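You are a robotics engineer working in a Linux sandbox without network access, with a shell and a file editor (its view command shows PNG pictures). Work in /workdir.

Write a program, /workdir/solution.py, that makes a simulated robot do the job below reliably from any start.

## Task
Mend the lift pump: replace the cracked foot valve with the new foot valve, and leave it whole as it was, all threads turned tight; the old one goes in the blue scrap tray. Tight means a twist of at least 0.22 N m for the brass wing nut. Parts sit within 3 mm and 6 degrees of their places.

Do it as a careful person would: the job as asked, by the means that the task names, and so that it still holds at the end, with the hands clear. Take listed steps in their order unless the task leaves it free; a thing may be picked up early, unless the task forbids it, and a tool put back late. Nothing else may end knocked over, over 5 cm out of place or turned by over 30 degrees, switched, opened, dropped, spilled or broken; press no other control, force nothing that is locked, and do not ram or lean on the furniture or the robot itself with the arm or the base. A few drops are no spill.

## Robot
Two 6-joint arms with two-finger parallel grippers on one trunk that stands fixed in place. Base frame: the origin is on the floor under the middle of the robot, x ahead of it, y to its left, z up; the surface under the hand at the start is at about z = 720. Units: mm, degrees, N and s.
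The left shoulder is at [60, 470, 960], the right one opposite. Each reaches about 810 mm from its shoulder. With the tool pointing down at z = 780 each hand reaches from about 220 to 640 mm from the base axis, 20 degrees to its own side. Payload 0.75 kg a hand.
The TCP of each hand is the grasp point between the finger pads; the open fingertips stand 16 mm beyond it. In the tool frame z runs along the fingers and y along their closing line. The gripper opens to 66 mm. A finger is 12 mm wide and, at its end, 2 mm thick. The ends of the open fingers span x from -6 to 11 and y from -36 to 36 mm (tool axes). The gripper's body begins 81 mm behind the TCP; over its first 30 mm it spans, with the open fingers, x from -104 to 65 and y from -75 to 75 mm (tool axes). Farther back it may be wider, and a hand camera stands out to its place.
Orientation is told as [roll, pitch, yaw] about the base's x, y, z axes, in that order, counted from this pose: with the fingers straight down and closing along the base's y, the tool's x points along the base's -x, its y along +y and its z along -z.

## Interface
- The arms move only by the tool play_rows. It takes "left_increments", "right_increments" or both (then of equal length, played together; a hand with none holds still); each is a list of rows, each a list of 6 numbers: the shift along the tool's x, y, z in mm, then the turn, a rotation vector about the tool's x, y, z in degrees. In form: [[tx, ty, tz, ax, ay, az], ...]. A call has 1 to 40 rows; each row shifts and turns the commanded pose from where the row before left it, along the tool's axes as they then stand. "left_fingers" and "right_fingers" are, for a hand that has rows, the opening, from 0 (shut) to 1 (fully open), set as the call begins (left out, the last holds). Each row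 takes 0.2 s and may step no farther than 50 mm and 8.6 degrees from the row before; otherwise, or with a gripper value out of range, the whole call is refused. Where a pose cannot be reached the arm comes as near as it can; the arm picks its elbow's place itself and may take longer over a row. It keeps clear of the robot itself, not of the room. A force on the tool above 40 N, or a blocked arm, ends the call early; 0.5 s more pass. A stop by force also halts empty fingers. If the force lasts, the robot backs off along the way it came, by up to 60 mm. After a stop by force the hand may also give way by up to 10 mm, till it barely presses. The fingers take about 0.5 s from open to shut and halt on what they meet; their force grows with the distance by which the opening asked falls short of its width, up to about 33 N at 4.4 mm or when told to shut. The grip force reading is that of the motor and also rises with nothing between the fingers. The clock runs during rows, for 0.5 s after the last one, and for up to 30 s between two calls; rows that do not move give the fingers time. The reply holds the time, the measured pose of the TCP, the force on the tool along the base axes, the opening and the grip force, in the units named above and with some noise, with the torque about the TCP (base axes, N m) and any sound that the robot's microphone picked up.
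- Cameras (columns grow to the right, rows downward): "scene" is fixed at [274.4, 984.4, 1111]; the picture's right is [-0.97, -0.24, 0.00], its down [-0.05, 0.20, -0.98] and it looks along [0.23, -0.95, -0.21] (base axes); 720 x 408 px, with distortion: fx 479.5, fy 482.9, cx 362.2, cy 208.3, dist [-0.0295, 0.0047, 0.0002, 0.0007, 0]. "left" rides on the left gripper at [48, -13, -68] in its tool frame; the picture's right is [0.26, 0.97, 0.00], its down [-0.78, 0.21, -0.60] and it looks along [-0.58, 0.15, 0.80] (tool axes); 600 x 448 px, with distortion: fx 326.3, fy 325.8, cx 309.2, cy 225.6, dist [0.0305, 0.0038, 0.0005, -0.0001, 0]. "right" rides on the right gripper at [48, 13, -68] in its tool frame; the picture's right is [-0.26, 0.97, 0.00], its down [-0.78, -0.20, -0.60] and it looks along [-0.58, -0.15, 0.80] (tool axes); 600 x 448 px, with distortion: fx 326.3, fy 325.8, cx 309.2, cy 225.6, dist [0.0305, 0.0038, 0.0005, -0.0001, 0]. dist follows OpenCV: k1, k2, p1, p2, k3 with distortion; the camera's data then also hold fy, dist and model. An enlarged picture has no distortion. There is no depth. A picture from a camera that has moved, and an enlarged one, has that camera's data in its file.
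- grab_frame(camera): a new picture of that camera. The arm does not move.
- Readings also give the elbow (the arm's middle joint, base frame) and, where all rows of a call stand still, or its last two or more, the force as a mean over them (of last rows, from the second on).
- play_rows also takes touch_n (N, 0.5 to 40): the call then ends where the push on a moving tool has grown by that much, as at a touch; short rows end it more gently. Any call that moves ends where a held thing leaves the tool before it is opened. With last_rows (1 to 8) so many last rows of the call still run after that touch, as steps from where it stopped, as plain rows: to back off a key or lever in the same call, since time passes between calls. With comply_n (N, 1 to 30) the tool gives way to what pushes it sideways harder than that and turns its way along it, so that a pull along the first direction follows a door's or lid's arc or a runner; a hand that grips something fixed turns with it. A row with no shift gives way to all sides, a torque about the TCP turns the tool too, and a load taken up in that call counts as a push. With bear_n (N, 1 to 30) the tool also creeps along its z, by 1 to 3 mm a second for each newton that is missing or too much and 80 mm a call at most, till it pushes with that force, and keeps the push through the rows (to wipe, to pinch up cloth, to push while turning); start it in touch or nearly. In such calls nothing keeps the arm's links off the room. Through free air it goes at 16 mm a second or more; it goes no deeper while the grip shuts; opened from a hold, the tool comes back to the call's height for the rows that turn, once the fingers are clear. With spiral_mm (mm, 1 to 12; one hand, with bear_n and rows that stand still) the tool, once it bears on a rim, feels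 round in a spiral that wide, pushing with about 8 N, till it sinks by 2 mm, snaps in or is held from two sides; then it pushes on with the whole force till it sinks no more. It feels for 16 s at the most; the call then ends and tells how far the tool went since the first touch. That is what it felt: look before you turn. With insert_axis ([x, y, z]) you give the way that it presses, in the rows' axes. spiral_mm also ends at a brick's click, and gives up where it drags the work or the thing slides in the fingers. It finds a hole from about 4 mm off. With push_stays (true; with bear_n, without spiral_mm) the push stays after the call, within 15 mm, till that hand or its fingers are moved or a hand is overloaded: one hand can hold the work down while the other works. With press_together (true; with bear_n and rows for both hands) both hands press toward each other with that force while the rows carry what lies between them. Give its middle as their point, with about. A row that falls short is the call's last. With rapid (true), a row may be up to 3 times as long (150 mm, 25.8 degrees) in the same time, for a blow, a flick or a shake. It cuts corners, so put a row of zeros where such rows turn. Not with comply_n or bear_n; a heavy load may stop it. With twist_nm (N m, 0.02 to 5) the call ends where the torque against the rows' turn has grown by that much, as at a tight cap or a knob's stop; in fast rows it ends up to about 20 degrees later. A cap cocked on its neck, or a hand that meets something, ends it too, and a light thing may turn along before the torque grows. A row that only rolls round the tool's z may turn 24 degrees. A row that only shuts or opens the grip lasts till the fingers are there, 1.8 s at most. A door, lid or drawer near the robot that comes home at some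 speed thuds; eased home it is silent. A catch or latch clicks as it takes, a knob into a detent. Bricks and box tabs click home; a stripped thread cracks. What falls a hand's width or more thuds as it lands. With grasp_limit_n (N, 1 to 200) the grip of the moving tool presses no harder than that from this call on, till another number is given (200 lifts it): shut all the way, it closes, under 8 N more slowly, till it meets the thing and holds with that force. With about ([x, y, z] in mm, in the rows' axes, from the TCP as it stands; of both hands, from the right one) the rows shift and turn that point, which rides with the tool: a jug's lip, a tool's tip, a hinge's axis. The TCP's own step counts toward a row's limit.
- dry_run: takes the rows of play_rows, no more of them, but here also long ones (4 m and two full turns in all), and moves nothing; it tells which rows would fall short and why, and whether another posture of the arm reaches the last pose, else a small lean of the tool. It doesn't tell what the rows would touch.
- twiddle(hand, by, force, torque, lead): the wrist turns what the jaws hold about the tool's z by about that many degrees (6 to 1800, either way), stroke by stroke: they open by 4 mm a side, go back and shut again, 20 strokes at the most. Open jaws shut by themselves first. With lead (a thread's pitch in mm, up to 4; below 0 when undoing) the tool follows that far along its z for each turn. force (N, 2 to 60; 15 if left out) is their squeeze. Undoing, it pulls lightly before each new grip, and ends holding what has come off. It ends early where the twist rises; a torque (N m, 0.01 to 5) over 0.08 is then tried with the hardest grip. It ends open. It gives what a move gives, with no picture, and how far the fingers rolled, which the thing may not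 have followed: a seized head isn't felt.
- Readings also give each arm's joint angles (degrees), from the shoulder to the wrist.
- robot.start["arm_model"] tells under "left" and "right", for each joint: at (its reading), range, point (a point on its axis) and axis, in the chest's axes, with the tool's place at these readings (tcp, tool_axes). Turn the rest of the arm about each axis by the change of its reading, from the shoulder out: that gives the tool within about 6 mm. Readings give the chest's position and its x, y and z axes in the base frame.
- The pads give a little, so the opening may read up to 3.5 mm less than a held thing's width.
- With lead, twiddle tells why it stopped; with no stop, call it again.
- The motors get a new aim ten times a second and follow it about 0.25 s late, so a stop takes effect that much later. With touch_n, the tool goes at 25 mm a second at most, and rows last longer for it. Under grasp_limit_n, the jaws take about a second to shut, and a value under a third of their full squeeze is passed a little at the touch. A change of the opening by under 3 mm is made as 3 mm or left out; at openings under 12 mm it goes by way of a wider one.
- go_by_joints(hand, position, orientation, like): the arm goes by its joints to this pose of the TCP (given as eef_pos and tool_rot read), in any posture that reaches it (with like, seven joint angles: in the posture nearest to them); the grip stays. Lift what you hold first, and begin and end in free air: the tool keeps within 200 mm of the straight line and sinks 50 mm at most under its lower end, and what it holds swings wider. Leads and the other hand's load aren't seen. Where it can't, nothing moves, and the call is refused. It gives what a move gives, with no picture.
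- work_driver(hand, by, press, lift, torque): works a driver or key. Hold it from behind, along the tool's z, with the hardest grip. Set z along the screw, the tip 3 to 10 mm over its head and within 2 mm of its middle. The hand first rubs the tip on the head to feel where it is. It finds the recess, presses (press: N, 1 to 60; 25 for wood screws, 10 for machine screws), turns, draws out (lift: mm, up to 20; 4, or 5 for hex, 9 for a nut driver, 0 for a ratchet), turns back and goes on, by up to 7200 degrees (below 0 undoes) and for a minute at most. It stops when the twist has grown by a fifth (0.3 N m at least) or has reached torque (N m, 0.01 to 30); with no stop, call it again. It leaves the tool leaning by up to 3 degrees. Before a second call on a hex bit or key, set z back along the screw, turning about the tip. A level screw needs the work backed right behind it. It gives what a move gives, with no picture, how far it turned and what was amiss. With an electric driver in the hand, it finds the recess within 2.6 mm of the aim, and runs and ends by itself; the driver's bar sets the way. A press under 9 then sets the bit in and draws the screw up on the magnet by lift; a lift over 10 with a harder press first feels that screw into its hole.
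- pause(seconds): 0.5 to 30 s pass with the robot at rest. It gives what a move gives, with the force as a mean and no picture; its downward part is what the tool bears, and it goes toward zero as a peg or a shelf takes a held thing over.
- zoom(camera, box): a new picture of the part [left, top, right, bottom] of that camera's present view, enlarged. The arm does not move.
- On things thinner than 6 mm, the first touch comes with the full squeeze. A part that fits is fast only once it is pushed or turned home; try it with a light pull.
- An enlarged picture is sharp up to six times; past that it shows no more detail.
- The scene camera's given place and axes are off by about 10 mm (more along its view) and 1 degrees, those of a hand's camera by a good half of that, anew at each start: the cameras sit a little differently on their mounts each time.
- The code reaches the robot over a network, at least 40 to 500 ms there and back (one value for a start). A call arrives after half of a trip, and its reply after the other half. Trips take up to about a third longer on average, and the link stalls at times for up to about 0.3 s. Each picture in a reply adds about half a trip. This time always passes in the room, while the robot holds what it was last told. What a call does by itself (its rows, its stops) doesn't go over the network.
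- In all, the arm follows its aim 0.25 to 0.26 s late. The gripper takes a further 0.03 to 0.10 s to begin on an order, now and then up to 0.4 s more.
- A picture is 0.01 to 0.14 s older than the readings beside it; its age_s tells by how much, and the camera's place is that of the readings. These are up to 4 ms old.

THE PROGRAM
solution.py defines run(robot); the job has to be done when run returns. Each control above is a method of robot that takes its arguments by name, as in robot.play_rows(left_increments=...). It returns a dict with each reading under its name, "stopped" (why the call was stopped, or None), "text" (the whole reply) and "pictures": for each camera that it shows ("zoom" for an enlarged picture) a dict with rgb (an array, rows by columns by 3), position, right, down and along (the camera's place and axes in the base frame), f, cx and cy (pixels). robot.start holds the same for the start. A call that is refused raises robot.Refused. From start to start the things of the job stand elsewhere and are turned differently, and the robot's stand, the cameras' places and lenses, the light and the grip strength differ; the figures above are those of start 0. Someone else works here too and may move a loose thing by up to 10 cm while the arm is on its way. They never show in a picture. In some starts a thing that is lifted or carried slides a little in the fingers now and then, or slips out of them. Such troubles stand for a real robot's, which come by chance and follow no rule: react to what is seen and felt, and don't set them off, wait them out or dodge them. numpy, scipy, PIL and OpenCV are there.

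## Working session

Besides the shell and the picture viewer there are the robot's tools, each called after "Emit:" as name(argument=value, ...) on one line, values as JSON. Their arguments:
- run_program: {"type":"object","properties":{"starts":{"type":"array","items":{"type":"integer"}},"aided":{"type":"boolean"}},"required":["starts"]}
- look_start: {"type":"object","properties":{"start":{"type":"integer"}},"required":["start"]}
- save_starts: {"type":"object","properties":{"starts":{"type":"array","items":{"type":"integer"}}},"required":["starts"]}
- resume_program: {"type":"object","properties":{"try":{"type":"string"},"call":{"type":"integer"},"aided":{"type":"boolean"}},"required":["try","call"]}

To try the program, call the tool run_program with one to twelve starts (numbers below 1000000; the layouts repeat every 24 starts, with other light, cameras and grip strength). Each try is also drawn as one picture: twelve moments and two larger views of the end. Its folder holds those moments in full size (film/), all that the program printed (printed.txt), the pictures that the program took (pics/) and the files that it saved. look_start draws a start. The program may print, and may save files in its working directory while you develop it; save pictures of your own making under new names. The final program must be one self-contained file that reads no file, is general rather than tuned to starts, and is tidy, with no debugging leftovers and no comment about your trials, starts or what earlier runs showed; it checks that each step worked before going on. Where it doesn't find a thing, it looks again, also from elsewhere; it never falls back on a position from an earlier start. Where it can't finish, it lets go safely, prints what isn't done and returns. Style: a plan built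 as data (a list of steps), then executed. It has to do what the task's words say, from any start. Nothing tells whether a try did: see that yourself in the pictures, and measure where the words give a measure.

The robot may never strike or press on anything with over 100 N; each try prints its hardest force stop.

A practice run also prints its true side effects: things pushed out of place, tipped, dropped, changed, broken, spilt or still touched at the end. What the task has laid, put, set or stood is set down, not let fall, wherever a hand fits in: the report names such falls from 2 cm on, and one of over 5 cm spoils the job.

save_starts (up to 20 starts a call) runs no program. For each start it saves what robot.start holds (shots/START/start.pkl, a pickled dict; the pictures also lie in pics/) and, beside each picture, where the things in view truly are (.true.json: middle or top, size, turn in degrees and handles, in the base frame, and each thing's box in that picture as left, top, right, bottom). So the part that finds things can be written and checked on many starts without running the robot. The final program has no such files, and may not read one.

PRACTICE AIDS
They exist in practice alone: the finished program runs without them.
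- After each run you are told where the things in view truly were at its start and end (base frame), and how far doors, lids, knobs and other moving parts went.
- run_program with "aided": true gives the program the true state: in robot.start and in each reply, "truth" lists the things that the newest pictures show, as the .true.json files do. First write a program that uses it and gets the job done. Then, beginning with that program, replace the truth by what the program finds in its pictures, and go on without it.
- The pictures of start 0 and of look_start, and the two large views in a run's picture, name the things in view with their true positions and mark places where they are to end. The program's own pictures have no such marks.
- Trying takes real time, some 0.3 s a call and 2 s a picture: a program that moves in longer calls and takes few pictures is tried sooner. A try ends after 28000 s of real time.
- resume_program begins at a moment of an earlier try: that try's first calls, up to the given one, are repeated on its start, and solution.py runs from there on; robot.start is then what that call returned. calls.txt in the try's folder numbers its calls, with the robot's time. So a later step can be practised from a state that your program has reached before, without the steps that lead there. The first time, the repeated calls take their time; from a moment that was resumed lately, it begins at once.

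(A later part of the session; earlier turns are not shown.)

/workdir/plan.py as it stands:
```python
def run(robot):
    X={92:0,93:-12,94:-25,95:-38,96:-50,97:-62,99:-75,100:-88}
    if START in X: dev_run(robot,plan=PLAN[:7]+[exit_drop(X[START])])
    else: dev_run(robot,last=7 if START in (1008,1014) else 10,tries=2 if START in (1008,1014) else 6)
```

View /workdir/runs/050_start1023/film.png

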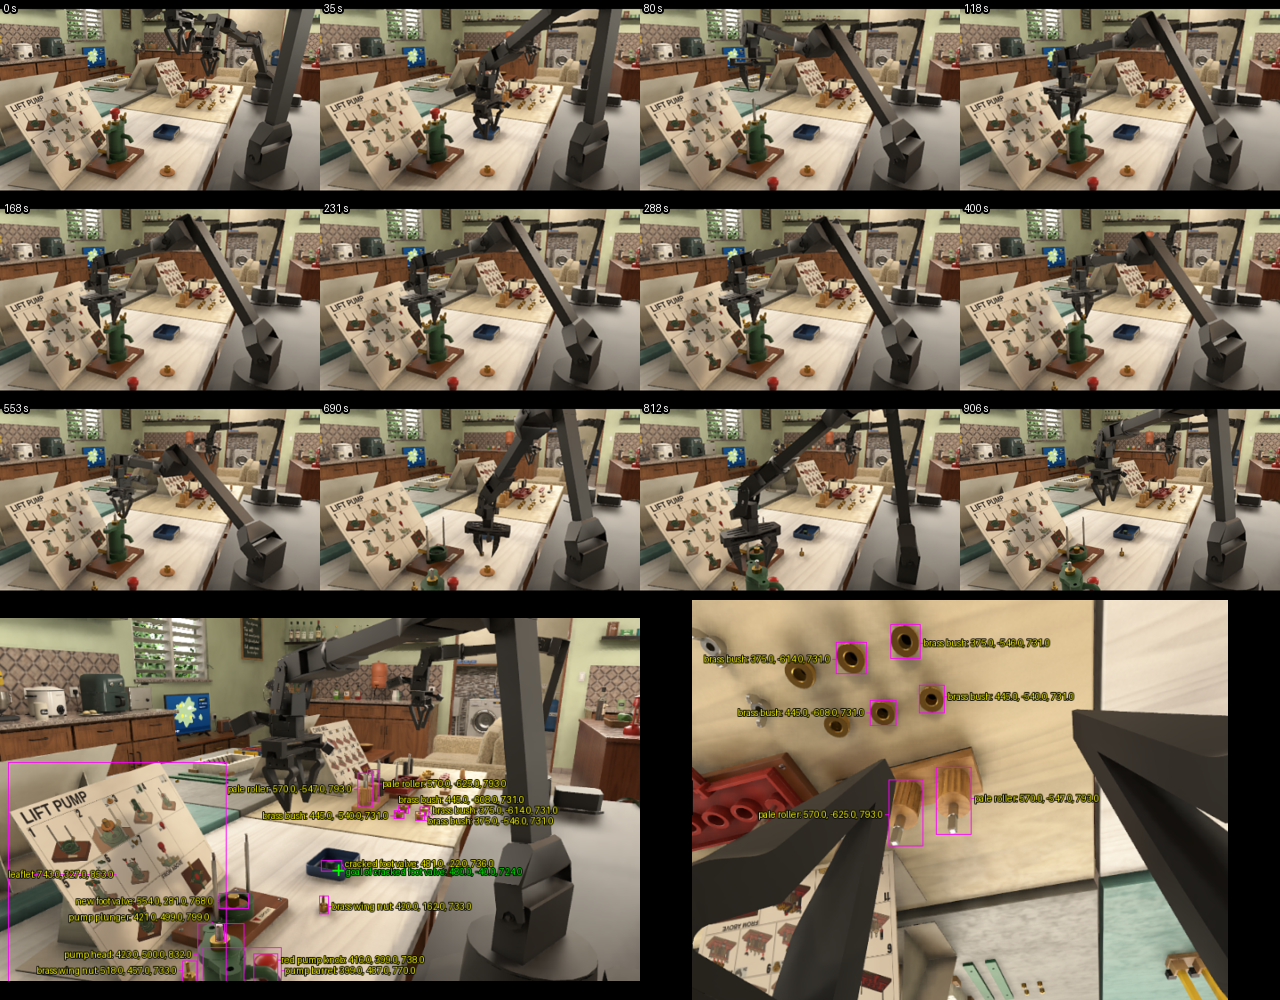

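```bash
cd /workdir; cat dev.py hooks.py | head -220; cat mk.sh pm.py mont.py
```

```text
# development helpers: logging proxy, overlays
import pickle, os, sys, time
OUT=open('log.txt','w') if os.getcwd()!='/workdir' else sys.stdout
def log(*a):
    print(*[np.round(x,2) if isinstance(x,(np.ndarray,float,np.floating)) else x for x in a],file=OUT,flush=True)
np.set_printoptions(suppress=True,linewidth=200,precision=2)
class Proxy:
    def __init__(s,robot): s.pump=None; s.r=robot; s.start=robot.start; s.Refused=robot.Refused; s.n=0; s.truth={}; s.calls=[]; s.see(robot.start)
    def see(s,r):
        for t in r.get('truth') or []:
            if 'centre' in t: s.truth.setdefault(t['name'],[]).append(t)
    def __getattr__(s,name):
        def f(**k):
            r=getattr(s.r,name)(**k); s.n+=1; s.truth={} if r.get('truth') else s.truth; s.see(r)

            extra=[l for l in r['text'].split('\n') if not l.startswith(('left_','right_','chest','clock','left joints','right joints','taken'))]
            if extra and name!='zoom': log(f'   [{s.n}] {name}:',' | '.join(extra))
            return r
        return f
def draw(fit,s=1):
    l=fit.outline; im=cv2.resize(l.view.rgb[...,::-1],None,fx=s,fy=s,interpolation=cv2.INTER_CUBIC)
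    for u,ok in zip(l.view.project(l.placed(fit.bodies)),fit.hits):
        cv2.circle(im,tuple(np.round(((u+.5)*s-.5)*16).astype(int)),12,(255,255,0) if ok else (255,0,255),-1,cv2.LINE_AA,4)
    return im
def wire(view,bodies,s=2,im=None):
    if im is None: im=cv2.resize(view.rgb[...,::-1],None,fx=s,fy=s,interpolation=cv2.INTER_CUBIC)
    for hulls,T in bodies:
        o=inv(T)[:3,3]
        for h in hulls:
            a,b=h.points[h.outline(o).T]
            if not len(a) or h.paint==DARK: continue
            P=np.vstack([p+(q-p)*np.linspace(0,1,2+int(np.linalg.norm(q-p)*1.0))[:,None] for p,q in zip(a,b)])
            C=apply(T,P);d=np.linalg.norm(C,axis=1);k=cast(bodies,C/d[:,None])[0]>d-0.7
            for u in view.project(C[k&(C[:,2]>10)]):
                if abs(u).max()<3000: cv2.circle(im,tuple(np.round(((u+.5)*s-.5)*16).astype(int)),8,(255,255,0),-1,cv2.LINE_AA,4)
    return im
def szoom(robot,P,half,name,cam=None):
    c=cam or robot.start['pictures']['scene'];d=np.array(P)-c['position'];z=d@c['along'];u=c['cx']+c['f']*(d@c['right'])/z;v=c['cy']+c['f']*(d@c['down'])/z;h=half*c['f']/z
    r=robot.zoom(camera='scene',box=[int(max(0,u-h*1.76)),int(max(0,v-h)),int(min(720,u+h*1.76)),int(min(408,v+h))])
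    cv2.imwrite(f'z{robot.n:04d}_{name}.png',r['pictures']['zoom']['rgb'][...,::-1]);return r

# ---- dev hooks
import traceback
PUMP=[None]
def truth_now(job,only=None,near=None):
    r=job.arm.robot
    for n,ts in r.truth.items():
        for t in ts:
            if r.pump is None and n=='pump head': r.pump=upright(*t['centre'][:2],720,t['yaw']+90)
    if r.pump is None: return
    for n,ts in r.truth.items():
        if any(w in n for w in only or ('pump','valve','wing','tray')):
            for t in ts:
                p=apply(inv(r.pump),t['centre'])
                if near is None or len(ts)==1 or norm(p[:2]-near[:2,3])<60: log('        truth',n,p[:2],'z',np.array(t['foot_top_z'])-720,'yaw',wrap(t['yaw']+90-yaw_of(r.pump)),'tilt',t['tilt'])
_play=Arm.play
def play(a,aims,opening=None,**o):
    s=_play(a,aims,opening,**o);T=a.tool;who='<'.join(f.name for f in traceback.extract_stack()[-5:-1][::-1] if f.name not in('follow','play','run','attempt','<module>'))
    log(f'[{a.robot.n}] t={a.reply["clock"]:.0f}',who,'tips',apply(T,(0,0,16)),'yaw',round(yaw_of(T)),'q6',round(a.q[5]),'lean',round(lean_of(T),1),'lag',a.aim-a.q,'F',np.round(a.reading('ft_force')).astype(int),'Tz',a.reading('wrist_torque')[2],'w',a.opening,*([s] if s else []))
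    return s
Arm.play=play
_fit=Bench.fit
def fit_(b,*a,**k):
    f=_fit(b,*a,**k);b._fits.append(f);return f
_look=Bench.look
def look(b,loose,error=4.0,guesses=({},),shot=None,eye=None):
    shot=shot or b.arm.picture();cal=b.arm.calibration;x0=cal.camera(shot[1]);b._fits=[]
    who=traceback.extract_stack()[-2].name;b.arm.robot.looks=getattr(b.arm.robot,'__dict__').get('looks',0)+1
    if RECORD and (not any(s is ON_ROD for s in loose.values()) or b.arm.robot.looks%4==0):
        v=shot[0];names={id(globals()[k]):k for k in ('SEATED','SHIFTED','ON_ROD','SLIDING','ON_TABLE','RIDING','HANGING','IN_HAND') if k in globals()}
        pickle.dump(dict(bench=_plain(b),arm=_plain(b.arm),png=cv2.imencode('.png',v.rgb)[1],focal=v.focal,centre=v.centre,q=shot[1],loose={k:names.get(id(s),s) for k,s in loose.items()},error=error,guesses=guesses,eye=eye,who=who,truth=b.arm.robot.truth,pump=b.arm.robot.pump),open(f'look{b.arm.robot.n:04d}_{b.arm.robot.looks}.pkl','wb'))
    t=time.process_time()
    seen=_look(b,loose,error,guesses,shot,eye);fits=b._fits;b._fits=[]
    first=max([f for f in fits if f.names[0]==fits[0].names[0]],key=lambda f:f.merit(f.own[f.names[0]])+3*(f is fits[0]));n=b.arm.robot.n;who='<'.join(f.name for f in traceback.extract_stack()[-6:-1][::-1] if f.name[0]!='<')
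    log(f'[{n}] LOOK',who,seen,'cam',six(inv(x0)@cal.camera(shot[1])),{m:first.count(i) for i,m in enumerate(first.names)},f'{time.process_time()-t:.1f}s')
    for m in list(loose)[:2 if b.riders(HAND) else 1]:
        if m in seen: log('       ',m,np.r_[b.where(m)[:3,3],yaw_of(b.where(m))],'tilt',round(tilt_of(b.where(m))),b.where(m)[:2,2]*57.3,*(['hold',b.places[m][:3,3],b.places[m][:2,2]*57.3] if b.carriers.get(m)==HAND else []))
    if loose: truth_now(b,[kind_of(m) for m in [list(loose)[0],*b.riders(list(loose)[0])]],b.where(list(loose)[0]) if list(loose)[0] in b.places else None)
    tag=f'{n:04d}_{(list(loose) or ["base"])[0].replace(" ","")}'
    cv2.imwrite(f'f{tag}.jpg',draw(first),[1,88])
    return seen
Bench.fit,Bench.look=fit_,look
def _plain(o):
    if isinstance(o,Proxy): return ('@robot',)
    if isinstance(o,Grip): return ('@grip',*o)
    if type(o).__name__ in ('Bench','Arm','Chain','Calibration','Job'): return ('@obj',type(o).__name__,{k:_plain(v) for k,v in o.__dict__.items() if not(k=='arm' and type(o).__name__=='Bench')})
    if isinstance(o,dict): return {k:_plain(v) for k,v in o.items() if k!='pictures'}
    return o
def _live(o,robot):
    if isinstance(o,tuple) and len(o) and isinstance(o[0],str) and o[0]=='@robot': return robot
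    if isinstance(o,tuple) and len(o) and isinstance(o[0],str) and o[0]=='@grip': return Grip(*o[1:])
    if isinstance(o,tuple) and len(o) and isinstance(o[0],str) and o[0]=='@obj':
        x=object.__new__(globals()[o[1]]);x.__dict__.update({k:_live(v,robot) for k,v in o[2].items()});return x
    if isinstance(o,dict): return {k:_live(v,robot) for k,v in o.items()}
    return o
def ckpt(job,name):
    r=job.arm.robot
    pickle.dump((_plain(job),r.n,r.start['pictures']['scene'],r.pump),open(f'ck_{name}.pkl','wb'));log('CKPT',name,'call',r.n)
def restore(robot,path):
    d,n,scene,pump=pickle.load(open(path,'rb'));robot=Proxy(robot);robot.n=n;robot.pump=pump
    robot.start=dict(robot.start);robot.start['pictures']={**(robot.start.get('pictures') or {}),'scene':scene}
    job=_live(d,robot);job.bench.arm=job.arm
    return job
def peek(job,P,half,name):
    return szoom(job.arm.robot,apply(inv(job.arm.calibration.stand()),P),half,name)
def peek_hand(job,half,name,up=80):
    r=job.arm.robot;v=View(r.start['pictures']['scene']);T=job.arm.tool
    if not hasattr(job,'_fix'):
        f=find_pump(v,raised(v.given,-720),[10,10,12,1,1,1],(500,0),550,range(0,360,45));job._fix=inv(f.pump)@f.camera@inv(v.given)
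    P=apply(inv(job._fix),T[:3,3]+[0,0,up]);z=View(szoom(r,P,half,name)['pictures']['zoom']);C=inv(job._fix@z.given)
    pickle.dump(dict(rgb=z.rgb,focal=z.focal,centre=z.centre,C=C,tool=T,opening=job.arm.opening),open(f'hand{r.n:04d}.pkl','wb'))
def dev_run(robot,path=None,first=0,last=99,tries=6,plan=None):
    t0=time.time()
    job=restore(robot,path) if path else Job(start_looking(Proxy(robot)))
    for i,(words,step,*things) in list(enumerate(plan or PLAN))[first:last+1]:
        ckpt(job,i);log('=====',i,words,f'real {time.time()-t0:.0f}')
        for k in range(tries):
            try:
                if k: job.recover(trouble,k%2==0)
                step(job,*things);break
            except Exception as e:
                trouble=e;log('TROUBLE',i,repr(e));log(traceback.format_exc());print('trouble',i,e);ckpt(job,f'fail{i}_{k}')
                try: peek(job,job.arm.tool[:3,3]*[1,1,0]+[0,0,110],170,'trouble')
                except Exception: pass
                if not isinstance(e,Trouble): return job
        else: print('failed',i,words);return job
    ckpt(job,i+1);log(f'real {time.time()-t0:.0f}');print('done');return job
START=int(os.getcwd().split('start')[-1]) if 'start' in os.getcwd() else 0
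RECORD=True
#!/bin/bash
cd /workdir; ./build.sh "$(cat scen.py)
$(cat plan.py)"
import sys,os,json,numpy as np
d='runs/'+sys.argv[1];a,b=int(sys.argv[2]),int(sys.argv[3])
calls=[l.split() for l in open(d+'/calls.txt')]
g=[c for c in calls if c[3] in('grab_frame','zoom')]
p=sorted((f for f in os.listdir(d+'/pics') if f.endswith('png') and not f.startswith('000')),key=lambda f:int(f.split('_')[0]))
out=[]
for c,f in zip(g,p):
    if a<=int(c[0])<=b:
        j=json.load(open(f'{d}/pics/{f[:-3]}json'));print(c[0],c[1],f,j['position'],j['along'],file=sys.stderr);out.append(f'{d}/pics/{f}')
print(' '.join(out))
import sys,cv2,numpy as np
def mont(files,out,cols=3,w=None):
    ims=[cv2.imread(f) if isinstance(f,str) else f for f in files]
    if w: ims=[cv2.resize(i,(w,int(i.shape[0]*w/i.shape[1])),interpolation=cv2.INTER_AREA if i.shape[1]>w else cv2.INTER_CUBIC) for i in ims]
    H=max(i.shape[0] for i in ims);W=max(i.shape[1] for i in ims)
    rows=(len(ims)+cols-1)//cols
    M=np.zeros((rows*H,cols*W,3),np.uint8)
    for k,i in enumerate(ims):
        M[k//cols*H:k//cols*H+i.shape[0],k%cols*W:k%cols*W+i.shape[1]]=i
        if isinstance(files[k],str): cv2.putText(M,'/'.join(files[k].split('/')[-3::2])[-34:],(k%cols*W+3,k//cols*H+14),0,0.45,(0,255,255),1)
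    cv2.imwrite(out,M)
if __name__=='__main__':
    mont(sys.argv[4:],sys.argv[1],int(sys.argv[2]),int(sys.argv[3]) or None)
```

```bash
cd /workdir; grep -n -i "left the tool\|stopped\|force" runs/050_start1023/calls.txt | cut -c1-220 | head -20; tail -3 runs/050_start1023/calls.txt | cut -c1-200; echo; awk '$2>735 && $2<830' runs/050_start1023/calls.txt | cut -c1-150 | head -70
```

```text
520 899.9 s play_rows
521 902.1 s play_rows
522 906.1 s play_rows

431 735.7 s play_rows
432 738.5 s play_rows
433 738.7 s grab_frame
434 741.4 s play_rows
435 742.6 s play_rows
436 743.8 s play_rows
437 745.3 s play_rows
438 747.1 s play_rows
439 747.4 s grab_frame
440 750.7 s play_rows
441 751.9 s play_rows
442 754.1 s play_rows
443 755.9 s play_rows
444 758.2 s play_rows
445 758.5 s grab_frame
446 764.7 s play_rows
447 764.9 s grab_frame
448 769.9 s play_rows
449 770.1 s grab_frame
450 774.3 s play_rows
451 774.6 s grab_frame
452 779.7 s play_rows
453 780.0 s grab_frame
454 785.3 s play_rows
455 787.3 s play_rows
456 788.4 s play_rows
457 789.6 s play_rows
458 790.9 s play_rows
459 792.1 s play_rows
460 793.2 s play_rows
461 794.4 s play_rows
462 795.5 s play_rows
463 796.7 s play_rows
464 797.8 s play_rows
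465 799.5 s play_rows
466 801.7 s play_rows
467 803.5 s play_rows
468 803.7 s grab_frame
469 808.9 s play_rows
470 811.7 s play_rows
471 812.0 s grab_frame
472 817.0 s play_rows
473 819.0 s play_rows
474 820.1 s play_rows
475 821.3 s play_rows
476 822.4 s play_rows
477 823.6 s play_rows
478 824.7 s play_rows
479 826.5 s play_rows
480 827.7 s play_rows
481 829.2 s play_rows
```

```bash
cd /workdir && awk '$1>395 && $1<456' runs/050_start1023/calls.txt | awk '{printf "%s:%s:%s ", $1,$2,substr($4,1,4)}'; echo; python mont.py v/a.png 3 500 $(python pm.py 050_start1023 436 472)
```

```text
396:672.5:play 397:672.7:grab 398:676.0:play 399:676.3:grab 400:678.3:play 401:679.7:play 402:680.8:play 403:682.4:play 404:684.2:play 405:684.5:grab 406:689.8:play 407:690.0:grab 408:693.0:play 409:695.8:play 410:696.1:grab 411:699.0:play 412:700.6:play 413:702.2:play 414:704.0:play 415:704.2:grab 416:708.5:play 417:708.8:grab 418:711.8:play 419:714.6:play 420:717.4:play 421:717.6:grab 422:720.1:play 423:721.7:play 424:722.0:grab 425:723.4:play 426:725.0:play 427:726.7:play 428:727.0:grab 429:732.3:play 430:732.6:grab 431:735.7:play 432:738.5:play 433:738.7:grab 434:741.4:play 435:742.6:play 436:743.8:play 437:745.3:play 438:747.1:play 439:747.4:grab 440:750.7:play 441:751.9:play 442:754.1:play 443:755.9:play 444:758.2:play 445:758.5:grab 446:764.7:play 447:764.9:grab 448:769.9:play 449:770.1:grab 450:774.3:play 451:774.6:grab 452:779.7:play 453:780.0:grab 454:785.3:play 455:787.3:play 439 747.4 490_left.png [347.1, 535.0, 909.2] [0.6162, -0.0682, -0.7846]
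445 758.5 496_left.png [326.9, 470.3, 969.9] [0.6128, -0.1236, -0.7805]
447 764.9 498_left.png [343.3, 403.7, 972.2] [0.3459, 0.5438, -0.7646]
449 770.1 501_left.png [328.0, 548.4, 972.1] [0.5359, -0.2695, -0.8001]
451 774.6 503_left.png [363.6, 498.4, 945.0] [0.5911, -0.1733, -0.7878]
453 780.0 505_left.png [364.5, 499.5, 920.5] [0.5897, -0.1768, -0.788]
468 803.7 520_left.png [363.1, 500.4, 945.0] [0.593, -0.1656, -0.7879]
471 812.0 524_left.png [369.7, 501.5, 920.1] [0.5974, -0.1582, -0.7862]
```

View /workdir/v/a.png

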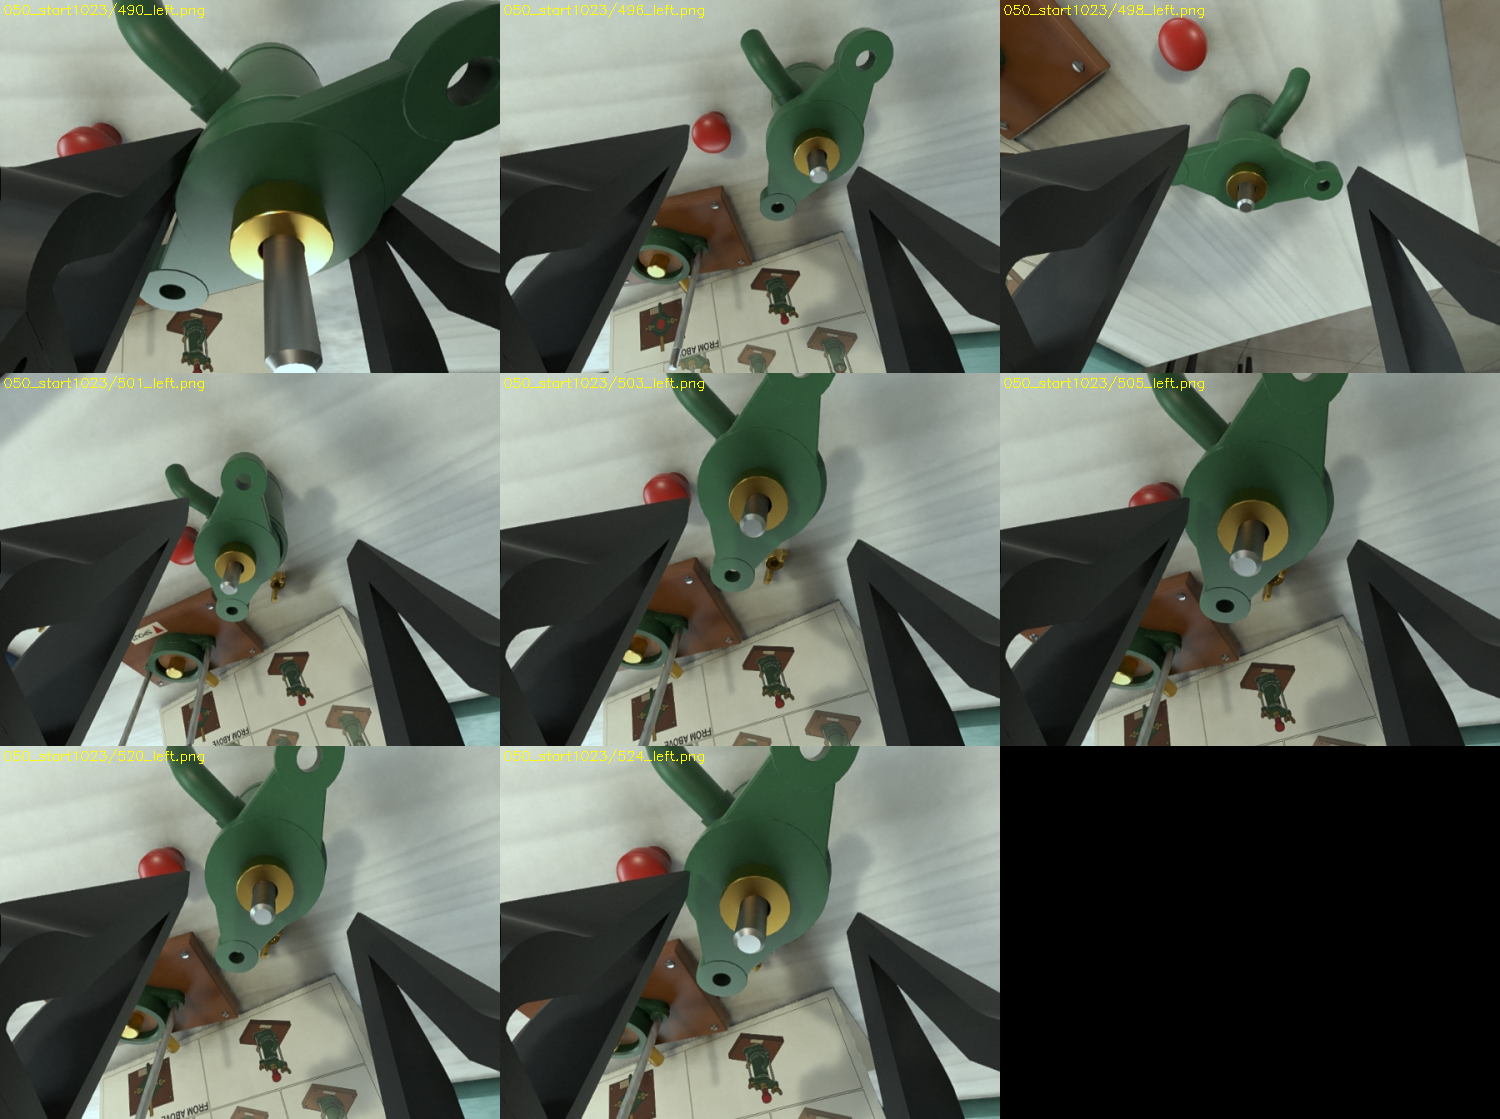

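```bash
cd /workdir && awk '$1>222 && $1<300' runs/050_start1028/calls.txt | awk '{printf "%s:%s:%s ", $1,$2,substr($4,1,1)}'; echo; python pm.py 050_start1028 222 300 >/dev/null
```

```text
223:354.2:p 224:356.4:p 225:356.5:g 226:358.9:p 227:361.1:p 228:362.1:p 229:363.5:p 230:364.5:p 231:366.7:p 232:366.7:g 233:369.3:p 234:371.5:p 235:372.4:p 236:373.8:p 237:376.0:p 238:376.1:g 239:378.6:p 240:380.8:p 241:381.8:p 242:383.1:p 243:384.1:p 244:385.1:p 245:386.5:p 246:388.7:p 247:388.8:g 248:391.2:p 249:393.4:p 250:394.4:p 251:395.8:p 252:396.7:p 253:397.7:p 254:399.1:p 255:401.3:p 256:401.4:g 257:403.4:p 258:404.4:p 259:405.4:p 260:406.8:p 261:409.0:p 262:410.1:p 263:411.5:p 264:412.9:p 265:414.5:p 266:414.5:g 267:418.9:p 268:418.9:g 269:420.4:p 270:422.0:p 271:423.0:p 272:424.4:p 273:426.0:p 274:426.0:g 275:433.2:p 276:433.3:g 277:436.1:p 278:436.2:g 279:439.0:p 280:441.2:p 281:442.6:p 282:445.5:p 283:446.5:p 284:447.5:p 285:448.5:p 286:448.6:g 287:449.0:g 288:452.5:p 289:458.2:p 290:458.2:g 291:458.6:g 292:461.7:p 293:463.6:p 294:465.2:p 295:466.8:p 296:467.8:p 297:469.0:p 298:471.0:p 299:471.1:g 225 356.5 263_left.png [409.7, 248.5, 962.6] [0.539, -0.285, -0.7926]
232 366.7 271_left.png [409.6, 250.4, 963.4] [0.5291, -0.2948, -0.7957]
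238 376.1 277_left.png [409.6, 249.5, 963.9] [0.5322, -0.2884, -0.7961]
247 388.8 287_left.png [409.4, 249.4, 964.5] [0.5329, -0.2919, -0.7943]
256 401.4 297_left.png [409.3, 249.3, 965.5] [0.5325, -0.2902, -0.7951]
266 414.5 307_left.png [497.4, 211.0, 997.1] [-0.5544, 0.2185, -0.8031]
268 418.9 309_left.png [338.7, 102.9, 842.2] [-0.3181, 0.4957, -0.8082]
274 426.0 316_left.png [351.7, 111.5, 840.8] [-0.3144, 0.4973, -0.8086]
276 433.3 318_left.png [444.9, 238.6, 990.8] [0.159, 0.5269, -0.8349]
278 436.2 320_left.png [444.7, 239.9, 964.3] [0.1565, 0.528, -0.8347]
286 448.6 329_left.png [445.7, 241.3, 959.7] [0.1489, 0.5324, -0.8333]
287 449.0 330_left.png [445.7, 241.3, 959.7] [0.1489, 0.5325, -0.8333]
290 458.2 333_left.png [478.6, 537.6, 925.0] [-0.2041, 0.5027, -0.84]
291 458.6 334_left.png [478.6, 537.6, 925.0] [-0.2041, 0.5027, -0.84]
299 471.1 343_left.png [474.6, 538.6, 926.7] [-0.2352, 0.4952, -0.8363]
```

```bash
cd /workdir && python mont.py v/a.png 3 500 $(python pm.py 050_start1028 276 302 2>/dev/null | cut -d' ' -f1,2,3,5,7,8)
```

```text
(no output)
```

View /workdir/v/a.png

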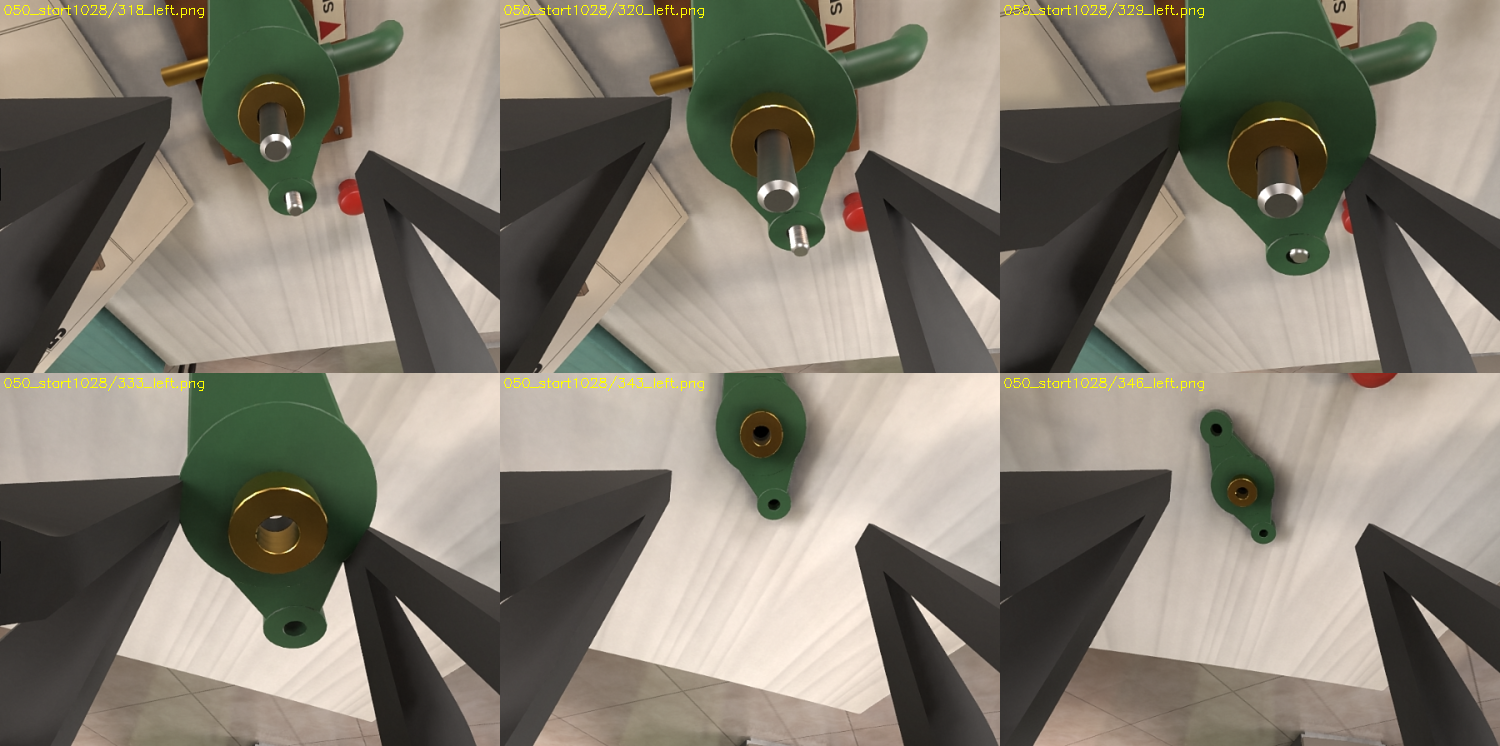

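```bash
cd /workdir && cat ed.py rp.py build.sh; echo ----; cat plan.py; echo ----; grep -n "^def " scen.py; sed -n '/^def exit_drop/,/^def [a-df-z]/p' scen.py; cat x5.py
```

```text
def sub(path, old, new):
    s=open(path).read()
    assert s.count(old)==1, (path, old, s.count(old))
    open(path,'w').write(s.replace(old,new))
def between(path, a, b, new):
    s=open(path).read()
    assert s.count(a)==1, (path,a,s.count(a))
    i=s.index(a); j=s.index(b,i) if b else len(s)
    open(path,'w').write(s[:i]+new+s[j:])
# offline replay helpers
import sys,glob,pickle
src=open('/workdir/solution.py').read();exec(src)
RECORD=False
class FakeRobot:
    n=0;truth={};pump=None
def load(f):
    r=pickle.load(open(f,'rb'));rob=FakeRobot();b=_live(r['bench'],rob);b.arm=_live(r['arm'],rob);rob.truth=r['truth'];rob.pump=r['pump']
    if not hasattr(b.arm.chain,'ranges'): b.arm.chain.ranges=np.array([[-175,175],[-104,70],[2,178],[-175,175],[-105,126],[-175,175.]])
    if not hasattr(b.arm.chain,'signs'): b.arm.chain.signs=np.ones(6)
    v=object.__new__(View);v.focal,v.centre=r['focal'],r['centre'];v.rgb=cv2.imdecode(r['png'],1);v.size=np.array(v.rgb.shape[1::-1])
    v.image=cv2.GaussianBlur(v.rgb.astype(np.float32),(0,0),.6);v.maps=paint_maps(v.image)
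    j=Job(b.arm);j.bench=b;r['loose']={k:globals()[s] if isinstance(s,str) else s for k,s in r['loose'].items()}
    return j,(v,r['q']),r
Bench.look=_look;Bench.fit=_fit
def loadck(f):
    d,n,scene,pump=pickle.load(open(f,'rb'));job=_live(d,FakeRobot());job.bench.arm=job.arm;return job
#!/bin/bash
# usage: build.sh 'python code of run()'
cd /workdir; cat src/[a-h]_*.py dev.py hooks.py > solution.py; echo "$1" >> solution.py; python -m py_compile solution.py
----
def run(robot):
    X={92:0,93:-12,94:-25,95:-38,96:-50,97:-62,99:-75,100:-88}
    if START in X: dev_run(robot,plan=PLAN[:7]+[exit_drop(X[START])])
    else: dev_run(robot,last=7 if START in (1008,1014) else 10,tries=2 if START in (1008,1014) else 6)
----
1:def dropper(name,x,y,h,lean=0):
11:def drops(name,n,seed):
17:def low_drops(name,n,seed):
20:def rod_drops(name,n,seed):
23:def barrel_drop(x,y,h,yaw=0):
39:def exit_drop(x,h=34):
def exit_drop(x,h=34):
    def step(job):
        arm,bench=job.arm,job.bench;barrel='barrel'
        for name in ("head", "plunger"):
            bench.put(name, bench.where(barrel) @ inv(SEATS[barrel]) @ SEATS[name], barrel)
        job.reach_for(barrel, rise=BARREL_LIFT);job.hold(barrel);goal=raised(arm.tool,h)
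        arm.feel(goal);arm.touch_up(goal);job.check_hold();ckpt(job,'up')
        if x: arm.move(shifted(arm.tool,(x,0,-x/20)),speed=80)
        arm.play([arm.aim]*4,66);ckpt(job,'dropped')
        job.back_off();arm.picture();truth_now(job);peek(job,(-70,0,70),170,'dropped')
    return (f'exit drop {x}',step)
from rp import *
# compare marks for the barrel, lying and standing
A={'old':MARKS['barrel'],
 'a':[*dots(10,45,GREEN,0.4),*dots(32,45,GREEN,0.6,12),*dots(115,45,GREEN,-1,12)],
 'b':[*dots(10,45,GREEN,0.3),*dots(28,45,GREEN,0.4,12),*dots(46,45,GREEN,0.5,16),*dots(115,45,GREEN,-1,12)],
 'c':[*dots(15,45,GREEN,0.3),*dots(35,45,GREEN,0.4,16),*dots(55,45,GREEN,0.5,24),*dots(130,45,GREEN,-1,12)],
 'd':[*dots(20,85,GREEN,0.3),*dots(20,15,GREEN,0.3),*dots(40,45,GREEN,0.5,16),*dots(130,45,GREEN,-1,12)]}
def cases():
    seen=set()
    for f in sorted(glob.glob('runs/049_start1014/look03[0-3]*.pkl')):
        n=f.split('look')[1][:4]
        if n in seen: continue
        seen.add(n);j,shot,r=load(f);yield f,j,shot,np.array([-152,-52,28.])
    for d in sorted(glob.glob('runs/04[67]_*'))[:14]:
        for f in sorted(glob.glob(d+'/look*.pkl')):
            r=pickle.load(open(f,'rb'))
            if r['loose'].get('barrel') is not None and isinstance(r['loose']['barrel'],str) and r['loose']['barrel']=='ON_TABLE':
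                j,shot,r=load(f);yield f,j,shot,middle_of('barrel',j.bench.where('barrel'))
                if '72' not in d: break
for f,j,shot,P in cases():
    px=shot[0].project(apply(inv(j.arm.calibration.camera(shot[1])),P))
    if not shot[0].inside(px,10): continue
    j.bench.forget('head','plunger');o=[]
    for k,m in A.items():
        MARKS['barrel']=m;h=j.bench.hints('barrel',shot,P[:2],330);o.append(f"{k} {[round(norm(p[:2]-P[:2])) for p in h]}")
    print(f[5:],px.astype(int),*o)
```

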